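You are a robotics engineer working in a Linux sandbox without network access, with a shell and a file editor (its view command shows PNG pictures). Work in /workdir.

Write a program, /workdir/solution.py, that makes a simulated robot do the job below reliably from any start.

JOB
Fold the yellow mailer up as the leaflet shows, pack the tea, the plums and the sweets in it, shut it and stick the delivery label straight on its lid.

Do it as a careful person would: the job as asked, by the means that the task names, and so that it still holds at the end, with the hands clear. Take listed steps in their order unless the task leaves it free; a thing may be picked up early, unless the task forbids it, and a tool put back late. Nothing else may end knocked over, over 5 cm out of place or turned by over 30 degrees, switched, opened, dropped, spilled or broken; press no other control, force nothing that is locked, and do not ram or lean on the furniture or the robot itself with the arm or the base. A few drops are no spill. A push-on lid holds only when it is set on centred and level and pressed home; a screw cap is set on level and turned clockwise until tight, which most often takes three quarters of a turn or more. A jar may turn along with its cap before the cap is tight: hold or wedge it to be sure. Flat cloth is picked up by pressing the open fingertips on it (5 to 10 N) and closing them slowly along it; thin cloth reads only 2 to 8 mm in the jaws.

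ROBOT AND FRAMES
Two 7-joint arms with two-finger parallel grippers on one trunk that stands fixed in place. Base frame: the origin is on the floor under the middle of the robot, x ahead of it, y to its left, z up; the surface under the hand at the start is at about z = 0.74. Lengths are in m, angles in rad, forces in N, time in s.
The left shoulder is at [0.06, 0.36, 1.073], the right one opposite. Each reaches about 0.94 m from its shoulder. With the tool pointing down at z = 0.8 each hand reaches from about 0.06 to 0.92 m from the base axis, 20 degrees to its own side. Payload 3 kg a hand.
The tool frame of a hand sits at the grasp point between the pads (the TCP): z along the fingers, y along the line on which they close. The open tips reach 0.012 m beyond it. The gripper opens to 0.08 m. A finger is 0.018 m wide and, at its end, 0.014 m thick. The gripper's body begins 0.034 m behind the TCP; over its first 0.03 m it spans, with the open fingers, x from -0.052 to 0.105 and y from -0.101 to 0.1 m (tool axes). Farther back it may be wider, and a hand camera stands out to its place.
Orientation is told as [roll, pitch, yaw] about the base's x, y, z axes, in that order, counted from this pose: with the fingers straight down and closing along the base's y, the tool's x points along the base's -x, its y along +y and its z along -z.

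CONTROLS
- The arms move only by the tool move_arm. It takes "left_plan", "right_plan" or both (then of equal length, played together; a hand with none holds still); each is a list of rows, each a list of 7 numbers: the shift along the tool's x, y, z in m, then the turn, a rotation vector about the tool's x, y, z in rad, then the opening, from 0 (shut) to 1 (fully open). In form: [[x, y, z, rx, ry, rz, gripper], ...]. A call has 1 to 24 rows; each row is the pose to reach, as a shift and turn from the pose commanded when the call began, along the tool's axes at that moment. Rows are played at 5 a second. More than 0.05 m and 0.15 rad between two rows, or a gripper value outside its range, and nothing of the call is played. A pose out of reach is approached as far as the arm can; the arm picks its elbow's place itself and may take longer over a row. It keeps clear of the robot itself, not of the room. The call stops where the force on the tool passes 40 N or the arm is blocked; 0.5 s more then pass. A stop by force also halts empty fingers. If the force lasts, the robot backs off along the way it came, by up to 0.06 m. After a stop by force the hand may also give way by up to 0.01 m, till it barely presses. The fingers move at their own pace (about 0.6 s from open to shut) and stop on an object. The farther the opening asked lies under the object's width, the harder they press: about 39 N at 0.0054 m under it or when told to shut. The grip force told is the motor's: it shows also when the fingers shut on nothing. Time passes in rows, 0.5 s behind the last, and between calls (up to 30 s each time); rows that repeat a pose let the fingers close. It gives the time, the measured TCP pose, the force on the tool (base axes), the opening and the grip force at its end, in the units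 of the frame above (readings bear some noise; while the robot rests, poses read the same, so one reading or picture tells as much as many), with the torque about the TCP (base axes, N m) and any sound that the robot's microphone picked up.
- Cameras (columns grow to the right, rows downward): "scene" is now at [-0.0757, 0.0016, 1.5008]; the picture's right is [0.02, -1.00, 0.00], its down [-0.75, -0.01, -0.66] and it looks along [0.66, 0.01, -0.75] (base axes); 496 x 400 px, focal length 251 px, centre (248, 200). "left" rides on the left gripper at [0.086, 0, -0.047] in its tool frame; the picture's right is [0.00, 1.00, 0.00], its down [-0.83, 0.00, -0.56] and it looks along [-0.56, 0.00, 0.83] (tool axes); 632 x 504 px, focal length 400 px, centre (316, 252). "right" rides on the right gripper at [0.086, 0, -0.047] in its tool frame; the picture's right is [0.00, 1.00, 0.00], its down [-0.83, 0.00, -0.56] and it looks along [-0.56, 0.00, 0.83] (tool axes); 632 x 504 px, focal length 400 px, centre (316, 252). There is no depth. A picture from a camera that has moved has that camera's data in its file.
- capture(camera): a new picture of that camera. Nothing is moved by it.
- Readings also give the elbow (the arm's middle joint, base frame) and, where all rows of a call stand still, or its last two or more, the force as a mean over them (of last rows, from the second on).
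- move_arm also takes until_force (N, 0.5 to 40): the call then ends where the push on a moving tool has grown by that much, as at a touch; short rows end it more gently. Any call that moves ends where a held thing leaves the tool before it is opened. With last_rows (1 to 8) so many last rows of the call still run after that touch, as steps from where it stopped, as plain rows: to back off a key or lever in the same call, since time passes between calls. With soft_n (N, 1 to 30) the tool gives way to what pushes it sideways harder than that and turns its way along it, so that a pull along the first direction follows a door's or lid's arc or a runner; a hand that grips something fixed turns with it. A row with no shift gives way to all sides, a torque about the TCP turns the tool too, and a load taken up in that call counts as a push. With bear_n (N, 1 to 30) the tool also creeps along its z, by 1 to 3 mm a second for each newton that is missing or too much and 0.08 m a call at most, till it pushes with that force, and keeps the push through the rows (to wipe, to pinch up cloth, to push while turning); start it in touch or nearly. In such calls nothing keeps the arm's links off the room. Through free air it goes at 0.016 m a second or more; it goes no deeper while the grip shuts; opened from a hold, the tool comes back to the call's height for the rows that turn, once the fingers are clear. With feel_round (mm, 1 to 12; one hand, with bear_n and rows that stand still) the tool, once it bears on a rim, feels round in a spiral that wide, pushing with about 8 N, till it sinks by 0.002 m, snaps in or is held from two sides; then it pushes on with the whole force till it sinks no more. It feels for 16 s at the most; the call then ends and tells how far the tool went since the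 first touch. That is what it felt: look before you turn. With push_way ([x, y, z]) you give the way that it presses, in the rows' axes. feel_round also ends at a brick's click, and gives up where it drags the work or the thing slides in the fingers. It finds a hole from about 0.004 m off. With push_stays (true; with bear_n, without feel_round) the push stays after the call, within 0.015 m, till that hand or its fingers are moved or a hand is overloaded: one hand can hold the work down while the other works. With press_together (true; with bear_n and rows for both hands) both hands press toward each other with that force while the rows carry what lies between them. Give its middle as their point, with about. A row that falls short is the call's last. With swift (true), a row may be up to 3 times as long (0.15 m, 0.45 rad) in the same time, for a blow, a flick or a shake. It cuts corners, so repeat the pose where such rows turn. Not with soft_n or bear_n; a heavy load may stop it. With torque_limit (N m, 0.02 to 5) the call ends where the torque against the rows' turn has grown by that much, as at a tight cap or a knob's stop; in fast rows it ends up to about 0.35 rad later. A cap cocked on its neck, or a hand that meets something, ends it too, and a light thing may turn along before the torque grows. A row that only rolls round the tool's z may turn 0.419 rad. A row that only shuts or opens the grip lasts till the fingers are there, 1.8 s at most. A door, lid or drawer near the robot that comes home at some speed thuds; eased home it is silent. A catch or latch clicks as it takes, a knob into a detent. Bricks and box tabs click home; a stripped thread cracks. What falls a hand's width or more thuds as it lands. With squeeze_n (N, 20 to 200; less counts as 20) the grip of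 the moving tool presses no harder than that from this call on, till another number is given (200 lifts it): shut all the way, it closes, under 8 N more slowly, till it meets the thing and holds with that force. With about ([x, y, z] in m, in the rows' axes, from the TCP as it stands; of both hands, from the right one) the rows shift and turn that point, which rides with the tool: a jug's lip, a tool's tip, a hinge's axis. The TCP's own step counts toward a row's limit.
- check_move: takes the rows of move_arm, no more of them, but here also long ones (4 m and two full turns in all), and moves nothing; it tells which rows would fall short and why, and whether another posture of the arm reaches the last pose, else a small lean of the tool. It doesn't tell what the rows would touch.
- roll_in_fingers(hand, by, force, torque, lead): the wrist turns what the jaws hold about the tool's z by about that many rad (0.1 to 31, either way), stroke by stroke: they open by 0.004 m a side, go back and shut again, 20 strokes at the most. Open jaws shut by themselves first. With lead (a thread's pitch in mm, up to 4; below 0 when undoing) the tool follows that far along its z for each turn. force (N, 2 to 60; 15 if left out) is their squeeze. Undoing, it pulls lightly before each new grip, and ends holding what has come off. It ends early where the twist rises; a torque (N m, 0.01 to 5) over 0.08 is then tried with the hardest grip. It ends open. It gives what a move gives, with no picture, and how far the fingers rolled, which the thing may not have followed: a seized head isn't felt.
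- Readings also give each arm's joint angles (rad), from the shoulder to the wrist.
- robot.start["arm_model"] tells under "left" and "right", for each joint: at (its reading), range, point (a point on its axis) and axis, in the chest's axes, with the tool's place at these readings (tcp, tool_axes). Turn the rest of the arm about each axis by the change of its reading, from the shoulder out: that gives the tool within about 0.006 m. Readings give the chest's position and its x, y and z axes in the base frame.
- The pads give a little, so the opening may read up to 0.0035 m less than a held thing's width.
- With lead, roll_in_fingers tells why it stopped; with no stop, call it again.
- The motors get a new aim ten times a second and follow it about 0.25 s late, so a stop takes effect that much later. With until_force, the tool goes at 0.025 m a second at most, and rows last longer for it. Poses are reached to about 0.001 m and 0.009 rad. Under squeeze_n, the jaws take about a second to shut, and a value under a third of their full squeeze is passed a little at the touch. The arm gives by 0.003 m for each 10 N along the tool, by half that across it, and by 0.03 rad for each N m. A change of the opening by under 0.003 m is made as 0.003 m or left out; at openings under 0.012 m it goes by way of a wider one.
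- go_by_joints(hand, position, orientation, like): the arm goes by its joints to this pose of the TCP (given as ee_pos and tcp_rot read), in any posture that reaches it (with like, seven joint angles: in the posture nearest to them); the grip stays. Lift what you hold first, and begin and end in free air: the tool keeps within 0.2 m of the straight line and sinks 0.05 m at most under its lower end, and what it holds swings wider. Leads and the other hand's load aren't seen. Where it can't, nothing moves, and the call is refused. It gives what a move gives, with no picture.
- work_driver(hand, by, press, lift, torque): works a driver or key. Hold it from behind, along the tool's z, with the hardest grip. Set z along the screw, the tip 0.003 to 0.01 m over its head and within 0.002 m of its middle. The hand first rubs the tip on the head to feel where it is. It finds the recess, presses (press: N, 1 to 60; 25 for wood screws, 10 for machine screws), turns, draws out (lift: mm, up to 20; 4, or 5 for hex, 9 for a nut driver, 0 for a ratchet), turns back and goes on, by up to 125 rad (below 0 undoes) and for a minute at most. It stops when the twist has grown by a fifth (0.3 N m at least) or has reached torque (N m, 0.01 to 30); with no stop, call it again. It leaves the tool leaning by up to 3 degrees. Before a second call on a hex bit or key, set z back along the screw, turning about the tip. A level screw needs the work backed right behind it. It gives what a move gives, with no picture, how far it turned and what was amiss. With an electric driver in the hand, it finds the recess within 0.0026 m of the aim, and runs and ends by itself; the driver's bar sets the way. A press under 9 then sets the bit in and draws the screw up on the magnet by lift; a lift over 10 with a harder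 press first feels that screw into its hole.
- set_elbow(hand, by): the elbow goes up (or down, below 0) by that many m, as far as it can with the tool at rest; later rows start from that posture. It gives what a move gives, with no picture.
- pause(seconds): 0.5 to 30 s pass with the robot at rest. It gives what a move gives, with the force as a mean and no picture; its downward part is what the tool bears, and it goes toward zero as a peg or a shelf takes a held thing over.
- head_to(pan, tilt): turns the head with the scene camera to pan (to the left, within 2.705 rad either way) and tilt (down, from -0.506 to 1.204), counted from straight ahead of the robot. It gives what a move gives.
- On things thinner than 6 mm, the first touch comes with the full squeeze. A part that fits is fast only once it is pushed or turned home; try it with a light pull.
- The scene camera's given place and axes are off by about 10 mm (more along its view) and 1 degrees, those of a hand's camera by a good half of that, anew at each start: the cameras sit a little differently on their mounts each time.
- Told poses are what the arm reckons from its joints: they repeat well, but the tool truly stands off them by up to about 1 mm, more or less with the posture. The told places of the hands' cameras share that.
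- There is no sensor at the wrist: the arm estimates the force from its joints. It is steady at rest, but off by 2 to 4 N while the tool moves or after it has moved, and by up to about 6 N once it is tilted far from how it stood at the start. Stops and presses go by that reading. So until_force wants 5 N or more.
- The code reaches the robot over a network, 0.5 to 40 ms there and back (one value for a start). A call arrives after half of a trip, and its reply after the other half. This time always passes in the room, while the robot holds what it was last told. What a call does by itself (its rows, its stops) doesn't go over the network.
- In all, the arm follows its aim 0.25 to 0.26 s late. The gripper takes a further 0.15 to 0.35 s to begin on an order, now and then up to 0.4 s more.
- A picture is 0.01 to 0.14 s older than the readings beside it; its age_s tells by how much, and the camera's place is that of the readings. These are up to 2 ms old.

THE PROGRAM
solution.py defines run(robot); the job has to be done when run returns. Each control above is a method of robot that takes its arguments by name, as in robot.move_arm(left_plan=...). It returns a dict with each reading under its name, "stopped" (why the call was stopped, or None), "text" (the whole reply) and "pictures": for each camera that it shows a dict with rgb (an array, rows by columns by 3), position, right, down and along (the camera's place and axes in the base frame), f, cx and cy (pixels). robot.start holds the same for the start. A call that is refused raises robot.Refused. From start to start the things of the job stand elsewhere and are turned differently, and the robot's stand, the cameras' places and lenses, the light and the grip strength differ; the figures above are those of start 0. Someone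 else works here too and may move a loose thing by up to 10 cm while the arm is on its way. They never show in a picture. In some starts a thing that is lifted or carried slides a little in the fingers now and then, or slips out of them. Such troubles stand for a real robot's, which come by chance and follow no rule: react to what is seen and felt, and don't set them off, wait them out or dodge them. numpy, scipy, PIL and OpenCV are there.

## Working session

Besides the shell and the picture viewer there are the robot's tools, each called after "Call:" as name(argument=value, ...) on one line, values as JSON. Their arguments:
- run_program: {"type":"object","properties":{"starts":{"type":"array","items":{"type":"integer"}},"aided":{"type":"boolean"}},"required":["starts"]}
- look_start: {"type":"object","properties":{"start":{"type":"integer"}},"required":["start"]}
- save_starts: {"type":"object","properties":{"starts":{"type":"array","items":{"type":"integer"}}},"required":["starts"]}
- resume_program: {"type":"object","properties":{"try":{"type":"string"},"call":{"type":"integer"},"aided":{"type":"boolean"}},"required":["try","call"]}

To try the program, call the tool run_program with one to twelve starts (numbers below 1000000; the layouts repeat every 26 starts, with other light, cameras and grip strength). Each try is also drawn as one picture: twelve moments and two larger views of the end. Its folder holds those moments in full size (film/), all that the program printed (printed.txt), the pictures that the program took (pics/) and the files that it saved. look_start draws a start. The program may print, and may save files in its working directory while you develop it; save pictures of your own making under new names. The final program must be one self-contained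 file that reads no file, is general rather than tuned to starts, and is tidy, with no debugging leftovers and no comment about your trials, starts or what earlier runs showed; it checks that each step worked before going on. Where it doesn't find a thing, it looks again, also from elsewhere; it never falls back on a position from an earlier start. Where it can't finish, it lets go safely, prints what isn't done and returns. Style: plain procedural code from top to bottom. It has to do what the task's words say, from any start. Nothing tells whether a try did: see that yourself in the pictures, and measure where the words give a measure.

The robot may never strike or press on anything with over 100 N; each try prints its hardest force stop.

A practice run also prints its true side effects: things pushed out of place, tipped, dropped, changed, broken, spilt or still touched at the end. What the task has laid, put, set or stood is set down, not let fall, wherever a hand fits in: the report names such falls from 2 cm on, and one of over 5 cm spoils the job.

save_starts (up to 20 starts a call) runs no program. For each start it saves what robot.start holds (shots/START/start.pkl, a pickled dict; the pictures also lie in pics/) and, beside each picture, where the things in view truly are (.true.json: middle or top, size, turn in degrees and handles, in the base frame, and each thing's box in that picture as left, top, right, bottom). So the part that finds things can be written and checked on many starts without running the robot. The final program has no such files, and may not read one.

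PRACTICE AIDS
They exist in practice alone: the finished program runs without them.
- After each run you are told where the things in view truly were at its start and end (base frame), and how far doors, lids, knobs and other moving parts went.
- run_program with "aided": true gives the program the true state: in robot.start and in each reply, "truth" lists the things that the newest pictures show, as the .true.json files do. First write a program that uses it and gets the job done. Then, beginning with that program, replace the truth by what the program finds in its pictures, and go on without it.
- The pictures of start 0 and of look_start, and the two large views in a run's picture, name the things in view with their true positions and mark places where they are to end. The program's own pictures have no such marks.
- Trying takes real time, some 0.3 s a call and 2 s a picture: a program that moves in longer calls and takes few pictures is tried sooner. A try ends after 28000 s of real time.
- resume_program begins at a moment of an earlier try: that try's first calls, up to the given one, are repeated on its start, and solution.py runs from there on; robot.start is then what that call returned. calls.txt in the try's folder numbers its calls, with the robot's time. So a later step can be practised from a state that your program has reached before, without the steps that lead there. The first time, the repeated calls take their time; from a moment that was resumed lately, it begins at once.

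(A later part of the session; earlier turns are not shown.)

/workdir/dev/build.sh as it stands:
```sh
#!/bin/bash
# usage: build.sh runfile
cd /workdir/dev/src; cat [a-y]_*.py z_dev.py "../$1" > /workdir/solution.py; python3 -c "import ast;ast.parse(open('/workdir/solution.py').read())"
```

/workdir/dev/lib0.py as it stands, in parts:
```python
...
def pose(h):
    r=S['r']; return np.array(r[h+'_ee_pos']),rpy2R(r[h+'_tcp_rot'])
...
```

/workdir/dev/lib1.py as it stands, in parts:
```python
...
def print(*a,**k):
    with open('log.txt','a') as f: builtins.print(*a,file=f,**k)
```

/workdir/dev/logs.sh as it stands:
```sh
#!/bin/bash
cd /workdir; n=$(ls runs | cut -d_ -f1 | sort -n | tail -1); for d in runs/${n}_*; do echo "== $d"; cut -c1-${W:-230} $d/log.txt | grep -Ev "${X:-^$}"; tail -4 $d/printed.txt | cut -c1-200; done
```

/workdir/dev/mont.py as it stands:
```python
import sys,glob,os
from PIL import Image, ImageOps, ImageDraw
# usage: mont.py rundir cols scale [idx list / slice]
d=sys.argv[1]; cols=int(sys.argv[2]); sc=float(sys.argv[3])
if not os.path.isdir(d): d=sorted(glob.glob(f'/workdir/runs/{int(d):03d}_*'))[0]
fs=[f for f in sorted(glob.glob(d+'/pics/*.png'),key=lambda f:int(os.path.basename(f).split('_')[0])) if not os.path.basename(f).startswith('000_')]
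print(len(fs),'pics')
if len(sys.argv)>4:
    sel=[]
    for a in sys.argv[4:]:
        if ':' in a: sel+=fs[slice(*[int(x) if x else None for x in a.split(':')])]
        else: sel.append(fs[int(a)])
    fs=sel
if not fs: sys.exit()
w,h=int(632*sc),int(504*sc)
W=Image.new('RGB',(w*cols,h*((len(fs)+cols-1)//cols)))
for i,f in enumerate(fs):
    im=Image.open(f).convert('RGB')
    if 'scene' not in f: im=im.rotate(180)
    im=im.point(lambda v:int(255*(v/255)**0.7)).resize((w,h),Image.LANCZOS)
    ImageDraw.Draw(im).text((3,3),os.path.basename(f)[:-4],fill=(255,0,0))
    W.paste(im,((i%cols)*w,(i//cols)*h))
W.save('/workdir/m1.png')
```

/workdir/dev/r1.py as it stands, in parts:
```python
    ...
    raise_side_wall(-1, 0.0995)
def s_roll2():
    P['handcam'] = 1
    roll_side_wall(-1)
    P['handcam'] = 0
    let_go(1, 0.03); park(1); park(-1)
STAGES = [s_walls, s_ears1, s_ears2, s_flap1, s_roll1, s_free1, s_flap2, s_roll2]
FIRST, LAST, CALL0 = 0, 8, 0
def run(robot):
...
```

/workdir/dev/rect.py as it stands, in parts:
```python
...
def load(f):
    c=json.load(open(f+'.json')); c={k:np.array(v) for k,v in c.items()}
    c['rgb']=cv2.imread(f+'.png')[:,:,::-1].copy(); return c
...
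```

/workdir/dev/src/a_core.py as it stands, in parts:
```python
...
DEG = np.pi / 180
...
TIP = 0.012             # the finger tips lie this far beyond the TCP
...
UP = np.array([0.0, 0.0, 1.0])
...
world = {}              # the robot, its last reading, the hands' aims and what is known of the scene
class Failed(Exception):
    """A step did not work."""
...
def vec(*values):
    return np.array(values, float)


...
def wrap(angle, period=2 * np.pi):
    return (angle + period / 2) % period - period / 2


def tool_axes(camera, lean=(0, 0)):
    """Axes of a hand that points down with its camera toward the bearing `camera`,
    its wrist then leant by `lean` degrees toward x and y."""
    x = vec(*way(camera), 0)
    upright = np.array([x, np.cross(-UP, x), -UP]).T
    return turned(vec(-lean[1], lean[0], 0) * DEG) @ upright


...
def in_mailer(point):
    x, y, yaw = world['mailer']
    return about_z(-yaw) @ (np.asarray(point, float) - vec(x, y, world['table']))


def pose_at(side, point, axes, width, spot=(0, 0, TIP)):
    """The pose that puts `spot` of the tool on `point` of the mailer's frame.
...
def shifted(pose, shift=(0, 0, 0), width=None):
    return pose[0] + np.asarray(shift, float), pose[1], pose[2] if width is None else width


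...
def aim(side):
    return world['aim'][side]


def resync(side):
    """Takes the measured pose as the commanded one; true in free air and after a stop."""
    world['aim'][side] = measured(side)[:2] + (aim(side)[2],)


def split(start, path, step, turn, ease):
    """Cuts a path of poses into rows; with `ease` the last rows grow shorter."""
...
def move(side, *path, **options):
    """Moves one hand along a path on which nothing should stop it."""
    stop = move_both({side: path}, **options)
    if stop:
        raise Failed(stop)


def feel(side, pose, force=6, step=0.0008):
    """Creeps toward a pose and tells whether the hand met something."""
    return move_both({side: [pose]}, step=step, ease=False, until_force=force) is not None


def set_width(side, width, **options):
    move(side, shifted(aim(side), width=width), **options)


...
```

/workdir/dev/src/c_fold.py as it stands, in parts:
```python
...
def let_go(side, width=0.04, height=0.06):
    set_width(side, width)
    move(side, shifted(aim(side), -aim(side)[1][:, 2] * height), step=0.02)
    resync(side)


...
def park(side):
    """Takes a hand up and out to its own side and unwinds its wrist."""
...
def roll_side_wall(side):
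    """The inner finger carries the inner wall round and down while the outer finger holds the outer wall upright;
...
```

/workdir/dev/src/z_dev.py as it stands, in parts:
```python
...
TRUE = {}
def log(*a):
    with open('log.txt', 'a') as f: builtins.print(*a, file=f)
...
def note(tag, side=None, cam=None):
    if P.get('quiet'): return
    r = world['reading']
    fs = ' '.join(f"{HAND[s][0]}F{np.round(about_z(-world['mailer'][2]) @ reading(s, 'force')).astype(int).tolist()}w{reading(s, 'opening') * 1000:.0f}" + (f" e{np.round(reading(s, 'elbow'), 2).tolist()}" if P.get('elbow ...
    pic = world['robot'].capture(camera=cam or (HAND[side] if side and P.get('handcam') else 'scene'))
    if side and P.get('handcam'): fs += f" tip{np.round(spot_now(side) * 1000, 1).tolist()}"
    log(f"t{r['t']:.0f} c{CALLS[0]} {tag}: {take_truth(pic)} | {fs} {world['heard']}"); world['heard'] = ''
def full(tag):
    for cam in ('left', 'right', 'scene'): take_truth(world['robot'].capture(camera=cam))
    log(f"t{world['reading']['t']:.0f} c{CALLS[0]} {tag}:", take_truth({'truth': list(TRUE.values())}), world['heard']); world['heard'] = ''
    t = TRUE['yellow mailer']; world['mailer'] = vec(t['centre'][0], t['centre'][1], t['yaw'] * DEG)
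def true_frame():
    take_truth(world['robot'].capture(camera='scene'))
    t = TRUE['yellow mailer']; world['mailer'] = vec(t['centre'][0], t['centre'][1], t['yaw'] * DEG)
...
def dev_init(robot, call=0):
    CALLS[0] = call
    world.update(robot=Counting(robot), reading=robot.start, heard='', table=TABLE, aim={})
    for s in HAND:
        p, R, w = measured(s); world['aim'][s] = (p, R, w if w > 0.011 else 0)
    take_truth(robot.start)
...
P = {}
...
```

```bash
cd /workdir && ls runs | tail -5; ls runs/060_start7 runs/060_start7/film; cat runs/060_start7/log.txt | cut -c1-220; cat shots/7/pics/*scene.true.json | python3 -c "
import json,sys
d=json.load(sys.stdin)
for t in (d if isinstance(d,list) else d.get('things',d)):
    print(json.dumps(t)[:400])
" | head -50
```

```text
058_start7
059_start7
060_start59
060_start7
060_start85
runs/060_start7:
calls.txt
film
film.png
log.txt
pics
printed.txt
solution.py

runs/060_start7/film:
00_0s.png
01_31s.png
02_66s.png
03_122s.png
04_190s.png
05_259s.png
06_284s.png
07_371s.png
08_389s.png
09_405s.png
10_421s.png
11_463s.png
t162 c71 END s_walls: M[0.478, -0.099, 0.742]y-90t0 back=19 front=75 
t208 c94 END s_ears1: M[0.479, -0.099, 0.742]y-90t0 back=63 Lbe=82 Lfe=83 front=63 
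t246 c113 END s_ears2: M[0.479, -0.099, 0.742]y-90t0 Rbe=82 back=63 Lbe=82 Lfe=83 Rfe=83 front=63 
t253 c118 tipped: M[0.478, -0.099, 0.751]y-90t5 Lfe=83 front=68 Lout=4 Lbe=82 back=63 Rfe=83 | lF[-1, 1, -2]w3 rF[0, 2, -3]w26 
t259 c122 under: M[0.478, -0.099, 0.742]y-90t0 Rinn=4 Rtop=4 Lfe=83 front=72 Rout=7 Rfe=83 Rbe=82 Lbe=82 | lF[-2, 1, 0]w3 rF[0, 3, 1]w80 
t262 c124 flap 44: M[0.478, -0.099, 0.742]y-90t0 Rinn=10 Lfe=83 Rtop=10 front=71 Rout=34 Rfe=83 Rbe=82 Lbe=82 | lF[-1, 1, 1]w3 rF[2, 1, -2]w64 
t264 c126 flap up: M[0.478, -0.099, 0.742]y-90t0 Rinn=6 Lfe=83 Rtop=7 front=71 Rout=56 Rfe=83 Rbe=82 Lbe=82 | lF[0, 0, 0]w3 rF[0, 1, -1]w16 
t268 c129 down: M[0.478, -0.099, 0.742]y-90t0 Rinn=11 Lfe=83 Rtop=10 front=71 Rout=28 Rfe=83 Rbe=82 Lbe=82 | lF[-1, 0, 1]w3 rF[-1, 4, 2]w3 
t271 c131 bent: M[0.478, -0.099, 0.742]y-90t0 Rinn=84 Lfe=83 Rtop=11 Rout=12 Rfe=83 front=72 Rbe=82 Lbe=82 | lF[-1, 1, 1]w3 rF[2, 0, 0]w3 
t278 c134 up: M[0.478, -0.099, 0.742]y-90t0 Rinn=38 Lfe=83 front=72 Rfe=84 Rout=76 Rbe=82 Lbe=82 | lF[-1, 2, 1]w3 rF[4, 0, -2]w3 
t284 c139 flap rest: M[0.478, -0.099, 0.742]y-90t0 Lfe=83 front=72 Rinn=46 Rfe=83 Rout=38 Lbe=82 Rbe=82 | lF[-1, 1, 3]w3 rF[1, 0, -3]w30 
t299 c148 END s_flap1: M[0.478, -0.099, 0.741]y-90t0 Rbe=82 back=63 Rout=38 Rinn=46 Lbe=82 Lfe=83 Rfe=83 front=72 
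ear top 0.0654
ear top 0.0651
t333 c169 B: M[0.48, -0.101, 0.741]y-91t0 Lfe=83 Lbe=82 front=91 back=86 | lF[-4, -2, 21]w46 rF[1, -1, 0]w30 
t335 c171 corner: M[0.48, -0.101, 0.741]y-91t0 Lfe=83 Lbe=82 Rinn=46 Rout=35 front=91 | lF[-4, -1, 22]w45 rF[-1, 2, 1]w60 tip[223.7, -9.1, 72.8] 
t339 c173 outer up: M[0.48, -0.101, 0.741]y-91t0 Rinn=63 Rtop=5 Lfe=83 Lbe=83 Rout=72 Rfe=89 Rbe=87 | lF[-4, 0, 21]w45 rF[1, -1, 0]w60 tip[112.1, -8.0, 85.2] 
t342 c175 beside: M[0.48, -0.101, 0.741]y-91t0 Rinn=84 Rtop=9 Rout=78 Rfe=89 Lfe=83 Lbe=83 Rbe=88 | lF[-3, -1, 21]w45 rF[1, 1, 2]w60 tip[90.7, -7.4, 60.7] 
t343 c177 level: M[0.48, -0.101, 0.741]y-91t0 Rtop=8 Rinn=83 Rout=90 Rfe=90 Lfe=83 Lbe=83 Rbe=90 | lF[-2, 0, 21]w45 rF[3, 1, 1]w45 tip[81.8, -7.3, 58.9] 
t345 c179 t0: M[0.48, -0.101, 0.741]y-91t0 Rinn=111 Rtop=10 Rout=90 Rfe=90 Lfe=84 Lbe=83 Rbe=90 | lF[-2, 0, 21]w45 rF[2, -2, 0]w41 tip[81.0, -7.7, 48.2] 
t346 c181 z30: M[0.48, -0.101, 0.741]y-91t0 Rinn=140 Rout=90 Rtop=11 Rfe=90 Rbe=90 Lfe=84 Lbe=83 | lF[-2, 0, 20]w45 rF[0, 0, 5]w25 tip[88.6, -7.2, 31.4] 
   STOP 183 stopped in row 3 (right hand): the held thing left the tool; the commanded pose is now the measured one
   STOP 185 stopped in row 1 (right hand): the held thing left the tool; the commanded pose is now the measured one
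   STOP 187 stopped in row 5 (right hand): the held thing left the tool; the commanded pose is now the measured one
t358 c190 pinch 0.0963: M[0.48, -0.101, 0.741]y-91t0 Rout=90 Rinn=125 Rfe=90 Rtop=53 Rbe=90 Lfe=84 Lbe=83 | lF[-3, -1, 21]w45 rF[4, -4, 4]w10 tip[96.3, -7.9, 21.7] 
t360 c193 out: M[0.48, -0.101, 0.741]y-91t0 Rout=90 Rinn=123 Rfe=90 Rtop=54 Rbe=90 Lfe=84 Lbe=83 | lF[-2, -1, 21]w45 rF[-8, -1, 6]w21 tip[101.2, -7.7, 21.5] 
t366 c197 pinch 0.0968: M[0.48, -0.101, 0.741]y-91t0 Rout=90 Rinn=116 Rfe=90 Rtop=64 Rbe=90 Lfe=84 Lbe=83 | lF[-2, 0, 21]w45 rF[2, 1, 0]w9 tip[96.8, -8.1, 20.8] 
t368 c200 out: M[0.48, -0.101, 0.741]y-91t0 Rout=90 Rinn=118 Rfe=90 Rtop=62 Rbe=90 Lfe=84 Lbe=83 | lF[-2, 0, 21]w45 rF[-7, 0, 3]w21 tip[102.4, -7.6, 20.6] 
t373 c203 rolled: M[0.48, -0.101, 0.741]y-91t0 Rtop=88 Lfe=84 Lbe=83 Rinn=91 Rout=90 Rfe=90 Rbe=90 | lF[-2, -1, 21]w45 rF[-1, 0, -1]w24 tip[97.0, -8.1, 89.2] click, click
t373 c206 END s_roll1: M[0.48, -0.101, 0.741]y-91t0 Rbe=90 back=86 Rout=90 Rinn=91 Lbe=83 Lfe=84 Rfe=90 front=91 Rtop=88 
t382 c213 END s_free1: M[0.481, -0.103, 0.741]y-91t0 Rbe=90 back=88 Rout=90 Rinn=91 Lbe=83 Lfe=84 Rfe=90 front=90 Rtop=88 
t388 c217 pinched: M[0.48, -0.103, 0.743]y-91t1 Rfe=90 Rinn=91 Rtop=88 Rout=90 front=90 Rbe=90 back=88 Lfe=80 | lF[-1, 0, -1]w50 rF[1, 1, -2]w3 
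t389 c219 tipped: M[0.481, -0.104, 0.752]y-91t5 Rfe=90 Rinn=91 Rtop=88 Rout=90 front=90 Rbe=90 back=88 Lfe=80 | lF[-2, -1, -1]w50 rF[-1, 1, -3]w3 
t396 c223 under: M[0.481, -0.103, 0.743]y-91t1 Linn=3 Rfe=90 Ltop=4 Rinn=91 Rtop=88 Rout=90 front=90 Lout=8 Lfe=80 Rbe=90 | lF[-1, -1, -2]w80 rF[1, 0, 3]w3 
t398 c225 flap 44: M[0.481, -0.103, 0.742]y-91t0 Rfe=90 Linn=12 Rinn=91 Rtop=88 Ltop=14 Rout=90 front=88 Lout=30 Lfe=81 | lF[-2, 0, -2]w64 rF[0, 0, 3]w3 
t401 c227 flap up: M[0.481, -0.103, 0.742]y-91t0 Linn=7 Rfe=90 Ltop=8 Rinn=91 Rtop=88 Rout=90 front=88 Lout=55 Lfe=86 Rbe=90 | lF[-2, -1, -1]w16 rF[1, 0, 2]w3 
t405 c230 down: M[0.481, -0.103, 0.742]y-91t0 Linn=11 Rfe=90 Ltop=10 Rinn=91 Rtop=88 Rout=90 front=88 Lout=29 Lfe=83 Rbe=90 | lF[1, 0, 0]w3 rF[3, 1, 2]w3 
t408 c232 bent: M[0.481, -0.103, 0.742]y-91t0 Linn=84 Rfe=90 Ltop=11 Lout=12 Lfe=83 Rinn=91 Rtop=88 Rout=90 front=88 Lbe=82 | lF[-1, -2, -1]w3 rF[-1, 1, 0]w3 
t414 c235 up: M[0.481, -0.103, 0.742]y-91t0 Linn=36 Rfe=90 Rinn=91 Rtop=88 Rout=90 front=88 Lfe=88 Lout=77 Lbe=88 | lF[-3, 0, -2]w3 rF[0, 2, 0]w3 
t421 c240 flap rest: M[0.481, -0.103, 0.742]y-91t0 Rfe=90 Rinn=91 Rtop=88 Rout=90 front=88 Linn=47 Rbe=90 Lfe=84 Lout=39 | lF[0, -2, -2]w30 rF[0, 0, -1]w3 
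t421 c243 END s_flap2: M[0.481, -0.103, 0.742]y-91t0 Rbe=90 back=88 Rout=90 Rinn=91 Linn=47 Lout=39 Lbe=82 Lfe=84 Rfe=90 front=88 Rtop=88 
t423 c245 corner: M[0.481, -0.103, 0.742]y-91t0 Rinn=91 Rtop=88 Rout=90 front=88 Linn=47 Lout=39 back=88 Lfe=84 | lF[0, -1, -1]w60 rF[0, 0, 2]w3 tip[223.8, -7.4, 73.6] 
t427 c247 outer up: M[0.481, -0.103, 0.742]y-91t0 Linn=60 Ltop=4 Rinn=91 Lout=75 Rtop=88 Rout=90 front=88 Lfe=88 Lbe=88 | lF[-2, 0, -1]w60 rF[0, 0, 1]w3 tip[111.2, -8.2, 85.0] 
t429 c249 beside: M[0.481, -0.103, 0.742]y-91t0 Ltop=9 Linn=82 Lout=79 Lfe=88 Lbe=88 Rinn=91 Rtop=88 Rout=90 front=88 Rbe=90 | lF[-2, 1, 0]w60 rF[0, 0, 2]w3 tip[90.7, -8.2, 60.7] 
t430 c251 level: M[0.481, -0.103, 0.741]y-91t0 Ltop=8 Linn=84 Lout=89 Lfe=90 Lbe=90 Rinn=91 Rtop=88 Rout=90 front=88 Rbe=90 | lF[-2, 0, 1]w45 rF[1, 0, 2]w3 tip[81.0, -8.2, 58.2] 
t432 c253 t0: M[0.481, -0.103, 0.742]y-91t0 Linn=112 Ltop=10 Lout=89 Lfe=89 Lbe=89 Rtop=88 Rout=90 front=88 back=88 | lF[-1, -3, -2]w41 rF[-1, 1, 2]w3 tip[81.0, -8.5, 48.0] 
   STOP 254 stopped in row 6 (left hand): the held thing left the tool; the commanded pose is now the measured one
t435 c256 z30: M[0.481, -0.103, 0.742]y-91t0 Linn=140 Lout=90 Ltop=11 Lfe=90 Lbe=90 Rtop=88 Rout=90 front=88 back=88 | lF[0, -3, 3]w25 rF[-1, 2, 0]w3 tip[86.8, -7.7, 31.2] 
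   STOP 259 stopped in row 1 (left hand): the held thing left the tool; the commanded pose is now the measured one
t444 c263 pinch 0.0952: M[0.481, -0.103, 0.742]y-91t0 Lout=90 Linn=114 Lfe=90 Ltop=66 Lbe=90 Rtop=88 Rout=90 front=88 back=88 | lF[-2, -2, -2]w9 rF[1, 1, 0]w3 tip[95.2, -7.8, 20.3] 
t447 c266 out: M[0.48, -0.102, 0.742]y-91t0 Lout=90 Linn=119 Lfe=90 Ltop=61 Lbe=90 Rtop=88 Rout=90 front=88 back=88 | lF[6, -2, 1]w21 rF[-2, 0, -1]w3 tip[102.4, -7.8, 20.9] 
t452 c269 rolled: M[0.481, -0.102, 0.742]y-91t0 Ltop=82 Rtop=88 Rout=90 Linn=98 front=89 Lout=90 Lfe=90 Lbe=90 | lF[-2, -2, -1]w24 rF[0, -1, -1]w3 tip[95.3, -8.5, 89.8] click, click
t463 c278 END s_roll2: M[0.48, -0.102, 0.741]y-91t0 Rbe=90 back=88 Rout=90 Rinn=91 Linn=98 Ltop=82 Lout=90 Lbe=90 Lfe=90 Rfe=90 front=89 Rtop=88 
{"name": "yellow mailer", "centre": [0.483, -0.07, 0.741], "size": [0.196, 0.115, 0.003], "yaw": -92.0, "tilt": 0, "foot_top_z": [0.74, 0.743], "box": [227, 189, 271, 212]}
{"name": "tea", "centre": [0.6, 0.191, 0.752], "size": [0.044, 0.078, 0.024], "yaw": 150.0, "tilt": 0, "foot_top_z": [0.74, 0.764], "box": [182, 178, 202, 192]}
{"name": "yellow mailer inside", "top": [0.487, -0.07, 0.743], "size": [0.152, 0.088], "yaw": -92.0}
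{"name": "plums", "centre": [0.604, 0.305, 0.751], "size": [0.04, 0.072, 0.022], "yaw": 93.0, "tilt": 0, "foot_top_z": [0.74, 0.762], "box": [163, 179, 174, 194]}
{"name": "sweets", "centre": [0.434, 0.243, 0.749], "size": [0.04, 0.064, 0.018], "yaw": 127.0, "tilt": 0, "foot_top_z": [0.74, 0.758], "box": [171, 207, 186, 222]}
{"name": "delivery label", "centre": [0.54, -0.504, 0.815], "size": [0.06, 0.08, 0.0], "yaw": -68.0, "tilt": 0, "foot_top_z": [0.815, 0.816], "box": [328, 165, 349, 180]}
{"name": "yellow mailer right lid wing", "centre": [0.654, -0.186, 0.741], "handles": [[0.665, -0.208, 0.741]], "moves": "turns", "axis": [-1.0, 0.04, 0.0], "pivot": [0.652, -0.163, 0.741], "now": 0.0, "shut_open": [90.0, 0.0], "box": [261, 166, 272, 180]}
{"name": "yellow mailer right back ear", "centre": [0.565, -0.193, 0.741], "handles": [[0.56, -0.213, 0.741]], "moves": "turns", "axis": [-1.0, 0.04, 0.0], "pivot": [0.568, -0.168, 0.741], "now": 0.0, "shut_open": [90.0, 0.0], "box": [265, 180, 277, 189]}
{"name": "yellow mailer lid", "centre": [0.657, -0.076, 0.741], "moves": "turns", "axis": [-0.04, -1.0, 0.0], "pivot": [0.601, -0.074, 0.741], "now": -0.0, "shut_open": [90.0, 0.0], "box": [228, 165, 263, 182]}
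{"name": "yellow mailer back wall", "centre": [0.571, -0.073, 0.741], "moves": "turns", "axis": [-0.04, -1.0, 0.0], "pivot": [0.541, -0.072, 0.741], "now": -0.0, "shut_open": [90.0, 0.0], "box": [227, 180, 266, 192]}
{"name": "yellow mailer right outer wall", "centre": [0.478, -0.199, 0.741], "moves": "turns", "axis": [-1.0, 0.04, 0.0], "pivot": [0.479, -0.168, 0.741], "now": -0.0, "shut_open": [90.0, 0.0], "box": [267, 188, 284, 209]}
{"name": "yellow mailer tuck flap", "centre": [0.74, -0.08, 0.741], "handles": [[0.759, -0.08, 0.741]], "moves": "turns", "axis": [-0.04, -1.0, 0.0], "pivot": [0.713, -0.079, 0.741], "now": -0.0, "shut_open": [90.0, 0.0], "box": [229, 158, 260, 167]}
{"name": "yellow mailer right inner wall", "centre": [0.475, -0.266, 0.741], "handles": [[0.475, -0.288, 0.741]], "moves": "turns", "axis": [-1.0, 0.04, 0.0], "pivot": [0.477, -0.236, 0.741], "now": 0.0, "shut_open": [90.0, 0.0], "box": [281, 188, 298, 207]}
{"name": "yellow mailer left inner wall", "centre": [0.491, 0.126, 0.741], "handles": [[0.492, 0.149, 0.741]], "moves": "turns", "axis": [1.0, -0.04, 0.0], "pivot": [0.49, 0.096, 0.741], "now": 0.0, "shut_open": [90.0, 0.0], "box": [198, 193, 212, 212]}
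{"name": "yellow mailer left lid wing", "centre": [0.662, 0.033, 0.741], "handles": [[0.675, 0.054, 0.741]], "moves": "turns", "axis": [1.0, -0.04, 0.0], "pivot": [0.659, 0.011, 0.741], "now": 0.0, "shut_open": [90.0, 0.0], "box": [218, 168, 229, 182]}
{"name": "yellow mailer left wall top", "centre": [0.489, 0.093, 0.741], "moves": "turns", "axis": [1.0, -0.04, 0.0], "pivot": [0.489, 0.089, 0.741], "now": 0.0, "shut_open": [90.0, 0.0], "box": [212, 193, 214, 212]}
```

View /workdir/start0/pics/000_scene.png

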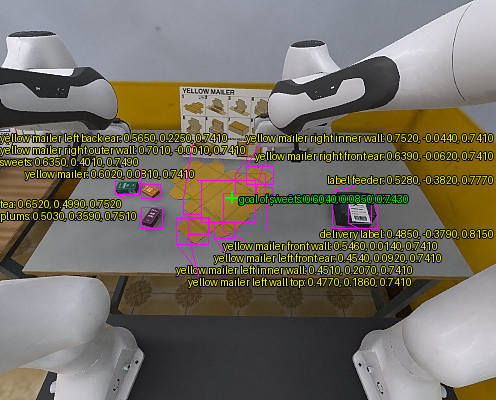

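```bash
cd /workdir && cat > dev/src/d_pack.py <<'EOF'


# ---------------------------------------------------------------- packing

CARTONS = {'tea': (0.044, 0.078, 0.024), 'plums': (0.040, 0.072, 0.022), 'sweets': (0.040, 0.064, 0.018)}
FLOOR = 0.003           # the top of the mailer's base
BITE = 0.008            # so much of a carton's height is gripped, which keeps the palm over the walls


def pick_carton(name, place):
    """The left hand lifts the carton that lies at `place` (x, y and the bearing of its length)."""
    width, _, height = CARTONS[name]
    axes = tool_axes(135 + wrap(place[2] / DEG - 135, 180))
    grip = vec(*place[:2], world['table'] + height - BITE + TIP) + 0.006 * axes[:, 0], axes, width + 0.022
    move(-1, shifted(grip, UP * 0.10), shifted(grip, UP * 0.025))
    resync(-1)
    move(-1, grip, step=0.008)
    set_width(-1, 0, squeeze_n=20)
    note('gripped ' + name, -1)
    move(-1, shifted(aim(-1), UP * 0.01), shifted(aim(-1), UP * 0.12), step=0.025)


def in_tray(x, height, width):
    """The left hand with its finger tips across the tray."""
    return pose_at(-1, (-x, -0.002, height), tool_axes(-90), width)


def put_carton(name, x):
    width, _, height = CARTONS[name]
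    low = FLOOR + height - BITE
    move(-1, in_tray(x, 0.13, 0), in_tray(x, 0.09, 0), step=0.035)
    resync(-1)
    move(-1, in_tray(x, low + 0.016, 0), step=0.012)
    felt = feel(-1, in_tray(x, low - 0.001, 0), step=0.0015)
    note('down %s %s' % (name, felt), -1)
    set_width(-1, width + 0.005)
    move(-1, shifted(aim(-1), UP * 0.012), in_tray(x, 0.12, width + 0.005), step=0.02)


def spread_cartons():
    """Pushes the first two cartons apart with the backs of the fingers."""
    set_width(-1, 0)
    move(-1, in_tray(0.002, 0.09, 0), in_tray(0.002, 0.04, 0), step=0.02)
    if feel(-1, in_tray(0.002, 0.020, 0), step=0.002):
        raise Failed('no gap between the cartons')
    move(-1, *[in_tray(0.002, 0.020, width) for width in (0.014, 0.022, 0.03, 0.037, 0.044, 0.044)])
    note('spread', -1)
    move(-1, in_tray(0.002, 0.020, 0.038), in_tray(0.002, 0.12, 0.038), step=0.02)
EOF
cat > dev/r2.py <<'EOF'
def cartons():
    for n in CARTONS:
        if n in TRUE:
            t = TRUE[n]; log('   ', n, np.round(in_mailer(t['centre']) * 1000), round(t['yaw'] - world['mailer'][2] / DEG), t['tilt'])
def s_pack():
    P['handcam'] = 1
    for name, x in [('tea', -0.039), ('plums', 0.041), ('sweets', 0.002)]:
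        if name == 'sweets': spread_cartons()
        true_frame()
        t = TRUE[name]
        pick_carton(name, vec(*t['centre'][:2], (t['yaw'] + 90) * DEG))
        put_carton(name, x)
        note('put', -1); cartons()
    park(-1)
STAGES = [s_pack]
FIRST, LAST, CALL0 = 0, 1, 278
def run(robot):
    dev_init(robot, CALL0); true_frame()
    try:
        for f in STAGES[FIRST:LAST]:
            f(); full('END ' + f.__name__); cartons()
    except Failed as e:
        log('FAILED', e); full('fail')
EOF
dev/build.sh r2.py
```

```text
(no output)
```

Call:
resume_program(try="060_start7", call=278, aided=true)

```text
start 7: the program ran to its end; ended at 479 s after 12 calls; force stops 2, the hardest at 43 N; side effects: order box left inner is still touched; order tea is still touched; picture: runs/061_start7/film.png
truly, at the start (base frame, m): yellow mailer middle [0.483, -0.07, 0.741], turned -92.0 degrees; tea middle [0.6, 0.191, 0.752], turned 150.0 degrees; yellow mailer inside top [0.487, -0.07, 0.743], turned -92.0 degrees; plums middle [0.604, 0.305, 0.751], turned 93.0 degrees; sweets middle [0.434, 0.243, 0.749], turned 127.0 degrees; delivery label middle [0.54, -0.504, 0.815], turned -68.0 degrees; yellow mailer right lid wing middle [0.654, -0.186, 0.741], turned to 0.0 degrees (shut 90.0, open 0.0); yellow mailer right back ear middle [0.565, -0.193, 0.741], turned to 0.0 degrees (shut 90.0, open 0.0); yellow mailer lid middle [0.657, -0.076, 0.741], turned to -0.0 degrees (shut 90.0, open 0.0); yellow mailer back wall middle [0.571, -0.073, 0.741], turned to -0.0 degrees (shut 90.0, open 0.0); yellow mailer right outer wall middle [0.478, -0.199, 0.741], turned to -0.0 degrees (shut 90.0, open 0.0); yellow mailer tuck flap middle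 [0.74, -0.08, 0.741], turned to -0.0 degrees (shut 90.0, open 0.0); yellow mailer right inner wall middle [0.475, -0.266, 0.741], turned to 0.0 degrees (shut 90.0, open 0.0); yellow mailer left inner wall middle [0.491, 0.126, 0.741], turned to 0.0 degrees (shut 90.0, open 0.0); yellow mailer left lid wing middle [0.662, 0.033, 0.741], turned to 0.0 degrees (shut 90.0, open 0.0); yellow mailer left wall top middle [0.489, 0.093, 0.741], turned to 0.0 degrees (shut 90.0, open 0.0)
truly, at the end (base frame, m): yellow mailer middle [0.49, -0.12, 0.741], turned -99.0 degrees; tea middle [0.489, -0.063, 0.806], turned -91.0 degrees; yellow mailer inside top [0.494, -0.121, 0.743], turned -99.0 degrees; plums middle [0.604, 0.305, 0.751], turned 93.0 degrees; sweets middle [0.434, 0.243, 0.749], turned 127.0 degrees; delivery label middle [0.54, -0.504, 0.815], turned -68.0 degrees; yellow mailer left inner wall middle [0.508, -0.011, 0.799], turned to 88.2 degrees (shut 90.0, open 0.0); yellow mailer left front ear middle [0.473, -0.018, 0.772], turned to 84.6 degrees (shut 90.0, open 0.0); yellow mailer left back ear middle [0.538, -0.029, 0.772], turned to 84.6 degrees (shut 90.0, open 0.0); yellow mailer front wall middle [0.432, -0.11, 0.772], turned to 87.9 degrees (shut 90.0, open 0.0); yellow mailer left outer wall middle [0.509, -0.003, 0.764], turned to 48.2 degrees (shut 90.0, open 0.0); yellow mailer left wall top middle [0.512, 0.018, 0.791], turned to 33.0 degrees (shut 90.0, open 0.0); yellow mailer lid middle [0.551, -0.13, 0.858], turned to 0.0 degrees (shut 90.0, open 0.0); yellow mailer back wall middle [0.548, -0.129, 0.772], turned to 88.0 degrees (shut 90.0, open 0.0); yellow mailer right wall top middle [0.474, -0.214, 0.803], turned to 76.4 degrees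 (shut 90.0, open 0.0); yellow mailer right inner wall middle [0.475, -0.21, 0.774], turned to 102.7 degrees (shut 90.0, open 0.0)
truly, parts that move: yellow mailer right lid wing turns from 90 (shut) to 0 (open) degrees: 0 at the start, 0 to 0.1 on the way, 0.1 at the end; yellow mailer right back ear turns from 90 (shut) to 0 (open) degrees: 0 at the start, 0 to 160.3 on the way, 89.5 at the end; yellow mailer lid turns from 90 (shut) to 0 (open) degrees: -0 at the start, -1.5 to 8.1 on the way, 0 at the end; yellow mailer back wall turns from 90 (shut) to 0 (open) degrees: -0 at the start, -0 to 92.4 on the way, 88 at the end; yellow mailer right outer wall turns from 90 (shut) to 0 (open) degrees: -0 at the start, -0.4 to 90.5 on the way, 89.7 at the end; yellow mailer tuck flap turns from 90 (shut) to 0 (open) degrees: -0 at the start, -0 to -0 on the way, -0 at the end; yellow mailer right inner wall turns from 90 (shut) to 0 (open) degrees: 0 at the start, 0 to 140.3 on the way, 102.7 at the end; yellow mailer left inner wall turns from 90 (shut) to 0 (open) degrees: 0 at the start, 0 to 139.5 on the way, 88.2 at the end
```

```bash
cd /workdir && dev/logs.sh; tail -15 runs/061_start7/calls.txt | cut -c1-200; python3 dev/mont.py 61 2 0.8
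```

```text
== runs/061_start7
t471 c284 gripped tea: M[0.482, -0.102, 0.741]y-91t0 Lout=52 Linn=77 Rtop=76 Rinn=103 Rbe=90 back=88 | lF[-1, -1, -1]w42 rF[1, 1, -1]w30 tip[300.5, 115.7, 15.7] 
   STOP 287 stopped in row 4 (left hand): the force on the tool passed its limit at 43 N (the readings are from after the stop); the commanded pose is now the mea
FAILED stopped in row 4 (left hand): the force on the tool passed its limit at 43 N (the readings are from after the stop); the commanded pose is now the measured one
t479 c290 fail: M[0.49, -0.12, 0.741]y-99t0 Rtop=76 Ltop=33 Rinn=103 Rbe=90 Linn=88 Lout=48 Lbe=85 back=88 Lfe=85 front=88 
276 464.8 s capture
277 464.8 s capture
278 464.8 s capture
279 464.8 s capture
280 464.8 s capture
281 468.2 s move_arm
282 469.5 s move_arm
283 471.1 s move_arm
284 471.1 s capture
285 473.2 s move_arm
286 477.5 s move_arm
287 478.8 s move_arm
288 478.8 s capture
289 478.8 s capture
290 478.8 s capture
7 pics
```

View /workdir/runs/061_start7/film.png

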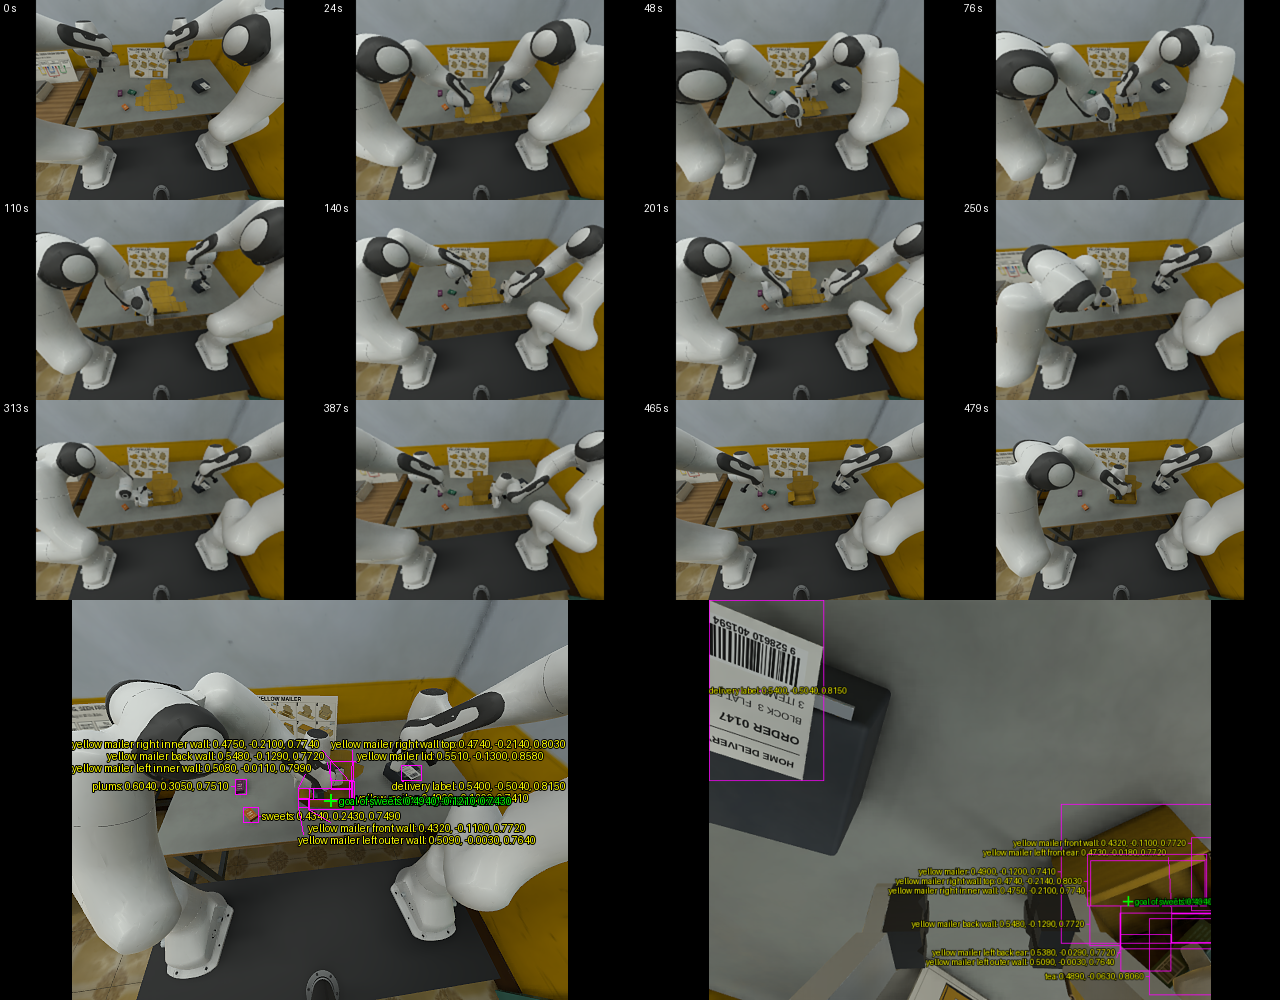

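```bash
cd /workdir && ls runs/061_start7/pics runs/061_start7/film; ls runs/060_start7/pics | tail -12; python3 - <<'EOF'
from PIL import Image
import glob
def crop(f,box,s=4):
    im=Image.open(f).convert('RGB'); im=im.crop(box); return im.resize((im.width*s,im.height*s),Image.LANCZOS).point(lambda v:int(255*(v/255)**0.7))
a=sorted(glob.glob('runs/060_start7/pics/*scene.png'),key=lambda f:int(f.split('/')[-1].split('_')[0]))[-1]
b=sorted(glob.glob('runs/061_start7/pics/*scene.png'),key=lambda f:int(f.split('/')[-1].split('_')[0]))
print(a,b)
W=Image.new('RGB',(1200,400))
for i,f in enumerate([a]+b[:2]): W.paste(crop(f,(205,130,305,230)),(400*i,0))
W.save('m2.png')
EOF
```

```text
runs/061_start7/film:
00_0s.png
01_24s.png
02_48s.png
03_76s.png
04_110s.png
05_140s.png
06_201s.png
07_250s.png
08_313s.png
09_387s.png
10_465s.png
11_479s.png

runs/061_start7/pics:
319_scene.json
319_scene.png
320_scene.json
320_scene.png
321_scene.json
321_scene.png
325_left.json
325_left.png
329_left.json
329_left.png
330_right.json
330_right.png
331_scene.json
331_scene.png
295_left.json
295_left.png
298_left.json
298_left.png
301_left.json
301_left.png
308_left.json
308_left.png
309_right.json
309_right.png
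310_scene.json
310_scene.png
runs/060_start7/pics/310_scene.png ['runs/061_start7/pics/319_scene.png', 'runs/061_start7/pics/320_scene.png', 'runs/061_start7/pics/321_scene.png', 'runs/061_start7/pics/331_scene.png']
```

View /workdir/m2.png

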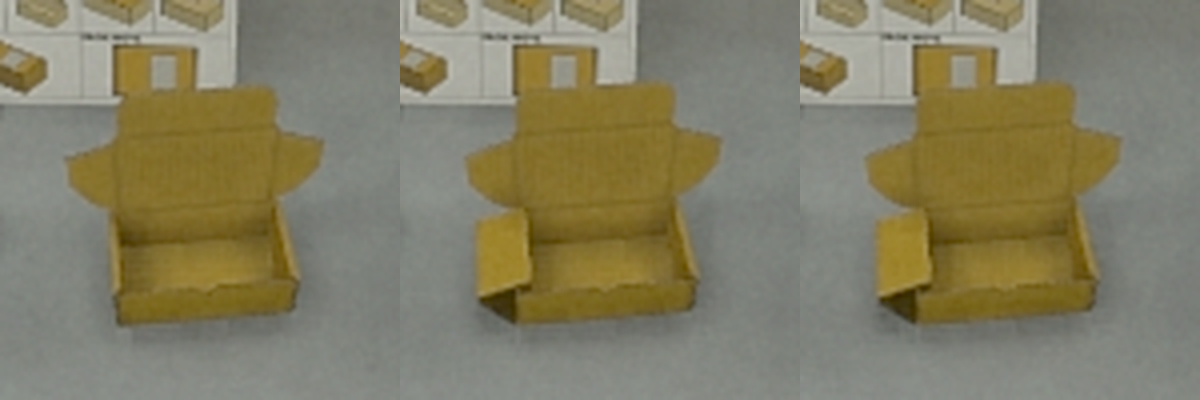

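```bash
cd /workdir && python3 - <<'EOF'
s=open('dev/r2.py').read()
s=s.replace("STAGES = [s_pack]\nFIRST, LAST, CALL0 = 0, 1, 278","""def s_roll2():
    P['quiet'] = 1
    roll_side_wall(-1)
    P['quiet'] = 0
    let_go(1, 0.03); park(1); park(-1)
STAGES = [s_roll2, s_pack]
FIRST, LAST, CALL0 = 0, 2, 243""")
open('dev/r2.py','w').write(s)
EOF
dev/build.sh r2.py
```

```text
(no output)
```

Call:
resume_program(try="060_start7", call=243, aided=true)

```text
start 7: the program ran to its end; ended at 512 s after 60 calls; force stops 2, the hardest at 68 N; side effects: order plums is still touched; order box flap is still touched; picture: runs/062_start7/film.png
truly, at the start (base frame, m): yellow mailer middle [0.483, -0.07, 0.741], turned -92.0 degrees; tea middle [0.6, 0.191, 0.752], turned 150.0 degrees; yellow mailer inside top [0.487, -0.07, 0.743], turned -92.0 degrees; plums middle [0.604, 0.305, 0.751], turned 93.0 degrees; sweets middle [0.434, 0.243, 0.749], turned 127.0 degrees; delivery label middle [0.54, -0.504, 0.815], turned -68.0 degrees; yellow mailer right lid wing middle [0.654, -0.186, 0.741], turned to 0.0 degrees (shut 90.0, open 0.0); yellow mailer right back ear middle [0.565, -0.193, 0.741], turned to 0.0 degrees (shut 90.0, open 0.0); yellow mailer lid middle [0.657, -0.076, 0.741], turned to -0.0 degrees (shut 90.0, open 0.0); yellow mailer back wall middle [0.571, -0.073, 0.741], turned to -0.0 degrees (shut 90.0, open 0.0); yellow mailer right outer wall middle [0.478, -0.199, 0.741], turned to -0.0 degrees (shut 90.0, open 0.0); yellow mailer tuck flap middle [0.74, -0.08, 0.741], turned to -0.0 degrees (shut 90.0, open 0.0); yellow mailer right inner wall middle [0.475, -0.266, 0.741], turned to 0.0 degrees (shut 90.0, open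 0.0); yellow mailer left inner wall middle [0.491, 0.126, 0.741], turned to 0.0 degrees (shut 90.0, open 0.0); yellow mailer left lid wing middle [0.662, 0.033, 0.741], turned to 0.0 degrees (shut 90.0, open 0.0); yellow mailer left wall top middle [0.489, 0.093, 0.741], turned to 0.0 degrees (shut 90.0, open 0.0)
truly, at the end (base frame, m): yellow mailer middle [0.41, -0.356, 0.744], turned -81.0 degrees; tea middle [0.49, -0.064, 0.752], turned -89.0 degrees; yellow mailer inside top [0.414, -0.355, 0.746], turned -81.0 degrees; plums middle [0.483, -0.167, 0.865], turned 92.0 degrees; sweets middle [0.434, 0.243, 0.749], turned 127.0 degrees; delivery label middle [0.54, -0.504, 0.815], turned -68.0 degrees; yellow mailer tuck flap middle [0.477, -0.346, 0.941], turned to -0.8 degrees (shut 90.0, open 0.0); yellow mailer left lid wing middle [0.456, -0.238, 0.859], turned to -0.7 degrees (shut 90.0, open 0.0); yellow mailer right lid wing middle [0.489, -0.454, 0.859], turned to 0.1 degrees (shut 90.0, open 0.0); yellow mailer lid middle [0.473, -0.346, 0.858], turned to -0.4 degrees (shut 90.0, open 0.0); yellow mailer right wall top middle [0.428, -0.449, 0.806], turned to 76.4 degrees (shut 90.0, open 0.0); yellow mailer left wall top middle [0.399, -0.261, 0.806], turned to 80.0 degrees (shut 90.0, open 0.0); yellow mailer left back ear middle [0.429, -0.257, 0.772], turned to 89.5 degrees (shut 90.0, open 0.0); yellow mailer left outer wall middle [0.397, -0.258, 0.775], turned to 89.6 degrees (shut 90.0, open 0.0); yellow mailer left inner wall middle [0.398, -0.265, 0.777], turned to 99.3 degrees (shut 90.0, open 0.0); yellow mailer right inner wall middle [0.426, -0.446, 0.777], turned to 102.7 degrees (shut 90.0, open 0.0)
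truly, parts that move: yellow mailer right lid wing turns from 90 (shut) to 0 (open) degrees: 0 at the start, 0 to 0.1 on the way, 0.1 at the end; yellow mailer right back ear turns from 90 (shut) to 0 (open) degrees: 0 at the start, 0 to 160.3 on the way, 89.5 at the end; yellow mailer lid turns from 90 (shut) to 0 (open) degrees: -0 at the start, -1.5 to 8.1 on the way, -0.4 at the end; yellow mailer back wall turns from 90 (shut) to 0 (open) degrees: -0 at the start, -0 to 92.4 on the way, 90.3 at the end; yellow mailer right outer wall turns from 90 (shut) to 0 (open) degrees: -0 at the start, -0.4 to 90.5 on the way, 89.7 at the end; yellow mailer tuck flap turns from 90 (shut) to 0 (open) degrees: -0 at the start, -0.8 to -0 on the way, -0.8 at the end; yellow mailer right inner wall turns from 90 (shut) to 0 (open) degrees: 0 at the start, 0 to 140.3 on the way, 102.7 at the end; yellow mailer left inner wall turns from 90 (shut) to 0 (open) degrees: 0 at the start, 0 to 139.5 on the way, 99.3 at the end
```

```bash
cd /workdir && dev/logs.sh
```

```text
== runs/062_start7
   STOP 250 stopped in row 6 (left hand): the held thing left the tool; the commanded pose is now the measured one
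   STOP 254 stopped in row 1 (left hand): the held thing left the tool; the commanded pose is now the measured one
t482 c280 END s_roll2: M[0.481, -0.102, 0.741]y-91t0 front=88 Linn=99 Rbe=90 Ltop=80 Lout=90 Lbe=82 back=88 Rtop=76 Rinn=103 Rout=90 click, click
    tea [-295.  114.   12.] 241 0
    plums [-409.  116.   11.] 184 0
    sweets [-344.  -53.    9.] 218 0
t488 c285 gripped tea: M[0.481, -0.102, 0.741]y-91t0 Lbe=90 Ltop=80 Linn=99 Rtop=76 Rout=90 Rinn=103 back=89 | lF[-1, -1, 0]w42 rF[0, 0, 0]w30 tip[300.0, 117.5, 15.8] 
t497 c290 down tea True: M[0.449, -0.226, 0.741]y-89t0 Lbe=90 Lout=90 Ltop=80 Linn=99 Rtop=76 back=90 Rout=90 | lF[-1, 0, -1]w42 rF[2, 0, 0]w30 tip[37.4, 2.3, 41.6] 
t500 c293 put: M[0.449, -0.226, 0.741]y-89t0 Ltop=80 Lbe=90 Lout=90 Linn=99 Rtop=76 Rout=90 | lF[0, -1, -3]w49 rF[1, -1, -1]w30 tip[39.1, -1.8, 120.4] 
    tea [-38.   8.  12.] 2 0
    plums [-409.  116.   11.] 184 0
    sweets [-344.  -53.    9.] 218 0
t506 c298 gripped plums: M[0.449, -0.226, 0.741]y-89t0 Rtop=76 Rout=90 Rinn=103 back=90 front=89 | lF[-1, 0, -1]w39 rF[1, 0, -2]w30 tip[527.5, 158.4, 14.6] 
   STOP 300 stopped in row 16 (left hand): the force on the tool passed its limit at 68 N (the readings are from after the stop); the commanded pose is now the me
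FAILED stopped in row 16 (left hand): the force on the tool passed its limit at 68 N (the readings are from after the stop); the commanded pose is now the measured one
t512 c303 fail: M[0.41, -0.356, 0.744]y-81t3 front=89 Linn=99 Rbe=90 Ltop=80 Lout=90 Lbe=90 back=90 Rtop=76 Rinn=103 Rout=90 
```

```bash
cd /workdir && python3 - <<'EOF'
s=open('dev/src/d_pack.py').read()
s=s.replace("""    move(-1, shifted(grip, UP * 0.10), shifted(grip, UP * 0.025))
""","""    move(-1, aloft(aim(-1)), aloft(grip), shifted(grip, UP * 0.025))
""")
s=s.replace("""    move(-1, shifted(aim(-1), UP * 0.01), shifted(aim(-1), UP * 0.12), step=0.025)
""","""    move(-1, shifted(aim(-1), UP * 0.01), aloft(aim(-1)), step=0.035)
""")
s=s.replace('''def in_tray(x, height, width):
    """The left hand with its finger tips across the tray."""
    return pose_at(-1, (-x, -0.002, height), tool_axes(-90), width)
''','''def in_tray(x, height, width):
    """The left hand with its finger tips across the tray; higher up it keeps farther from the lid."""
    return pose_at(-1, (-x, np.interp(height, [0.09, 0.12], [-0.002, -0.025]), height), tool_axes(-90), width)
''')
s=s.replace("""    move(-1, in_tray(x, 0.13, 0), in_tray(x, 0.09, 0), step=0.035)
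""","""    move(-1, aloft(in_tray(x, 0.12, 0)), in_tray(x, 0.12, 0), in_tray(x, 0.09, 0), step=0.04)
""")
s=s.replace("in_tray(x, 0.12, width + 0.005), step=0.02)","in_tray(x, 0.09, width + 0.005), in_tray(x, 0.12, width + 0.005), step=0.02)")
s=s.replace("in_tray(0.002, 0.12, 0.038), step=0.02)","in_tray(0.002, 0.09, 0.038), in_tray(0.002, 0.12, 0.038), step=0.02)")
s=s.replace('''def pick_carton(''','''def aloft(pose):
    """The pose taken up over the standing lid."""
    return shifted(pose, UP * max(0, world['table'] + 0.28 - pose[0][2]))


def pick_carton(''')
open('dev/src/d_pack.py','w').write(s)
s=open('dev/r2.py').read()
s=s.replace("    park(-1)\ndef s_roll2","    move(-1, aloft(aim(-1))); park(-1)\ndef s_roll2")
open('dev/r2.py','w').write(s)
EOF
dev/build.sh r2.py
```

```text
(no output)
```

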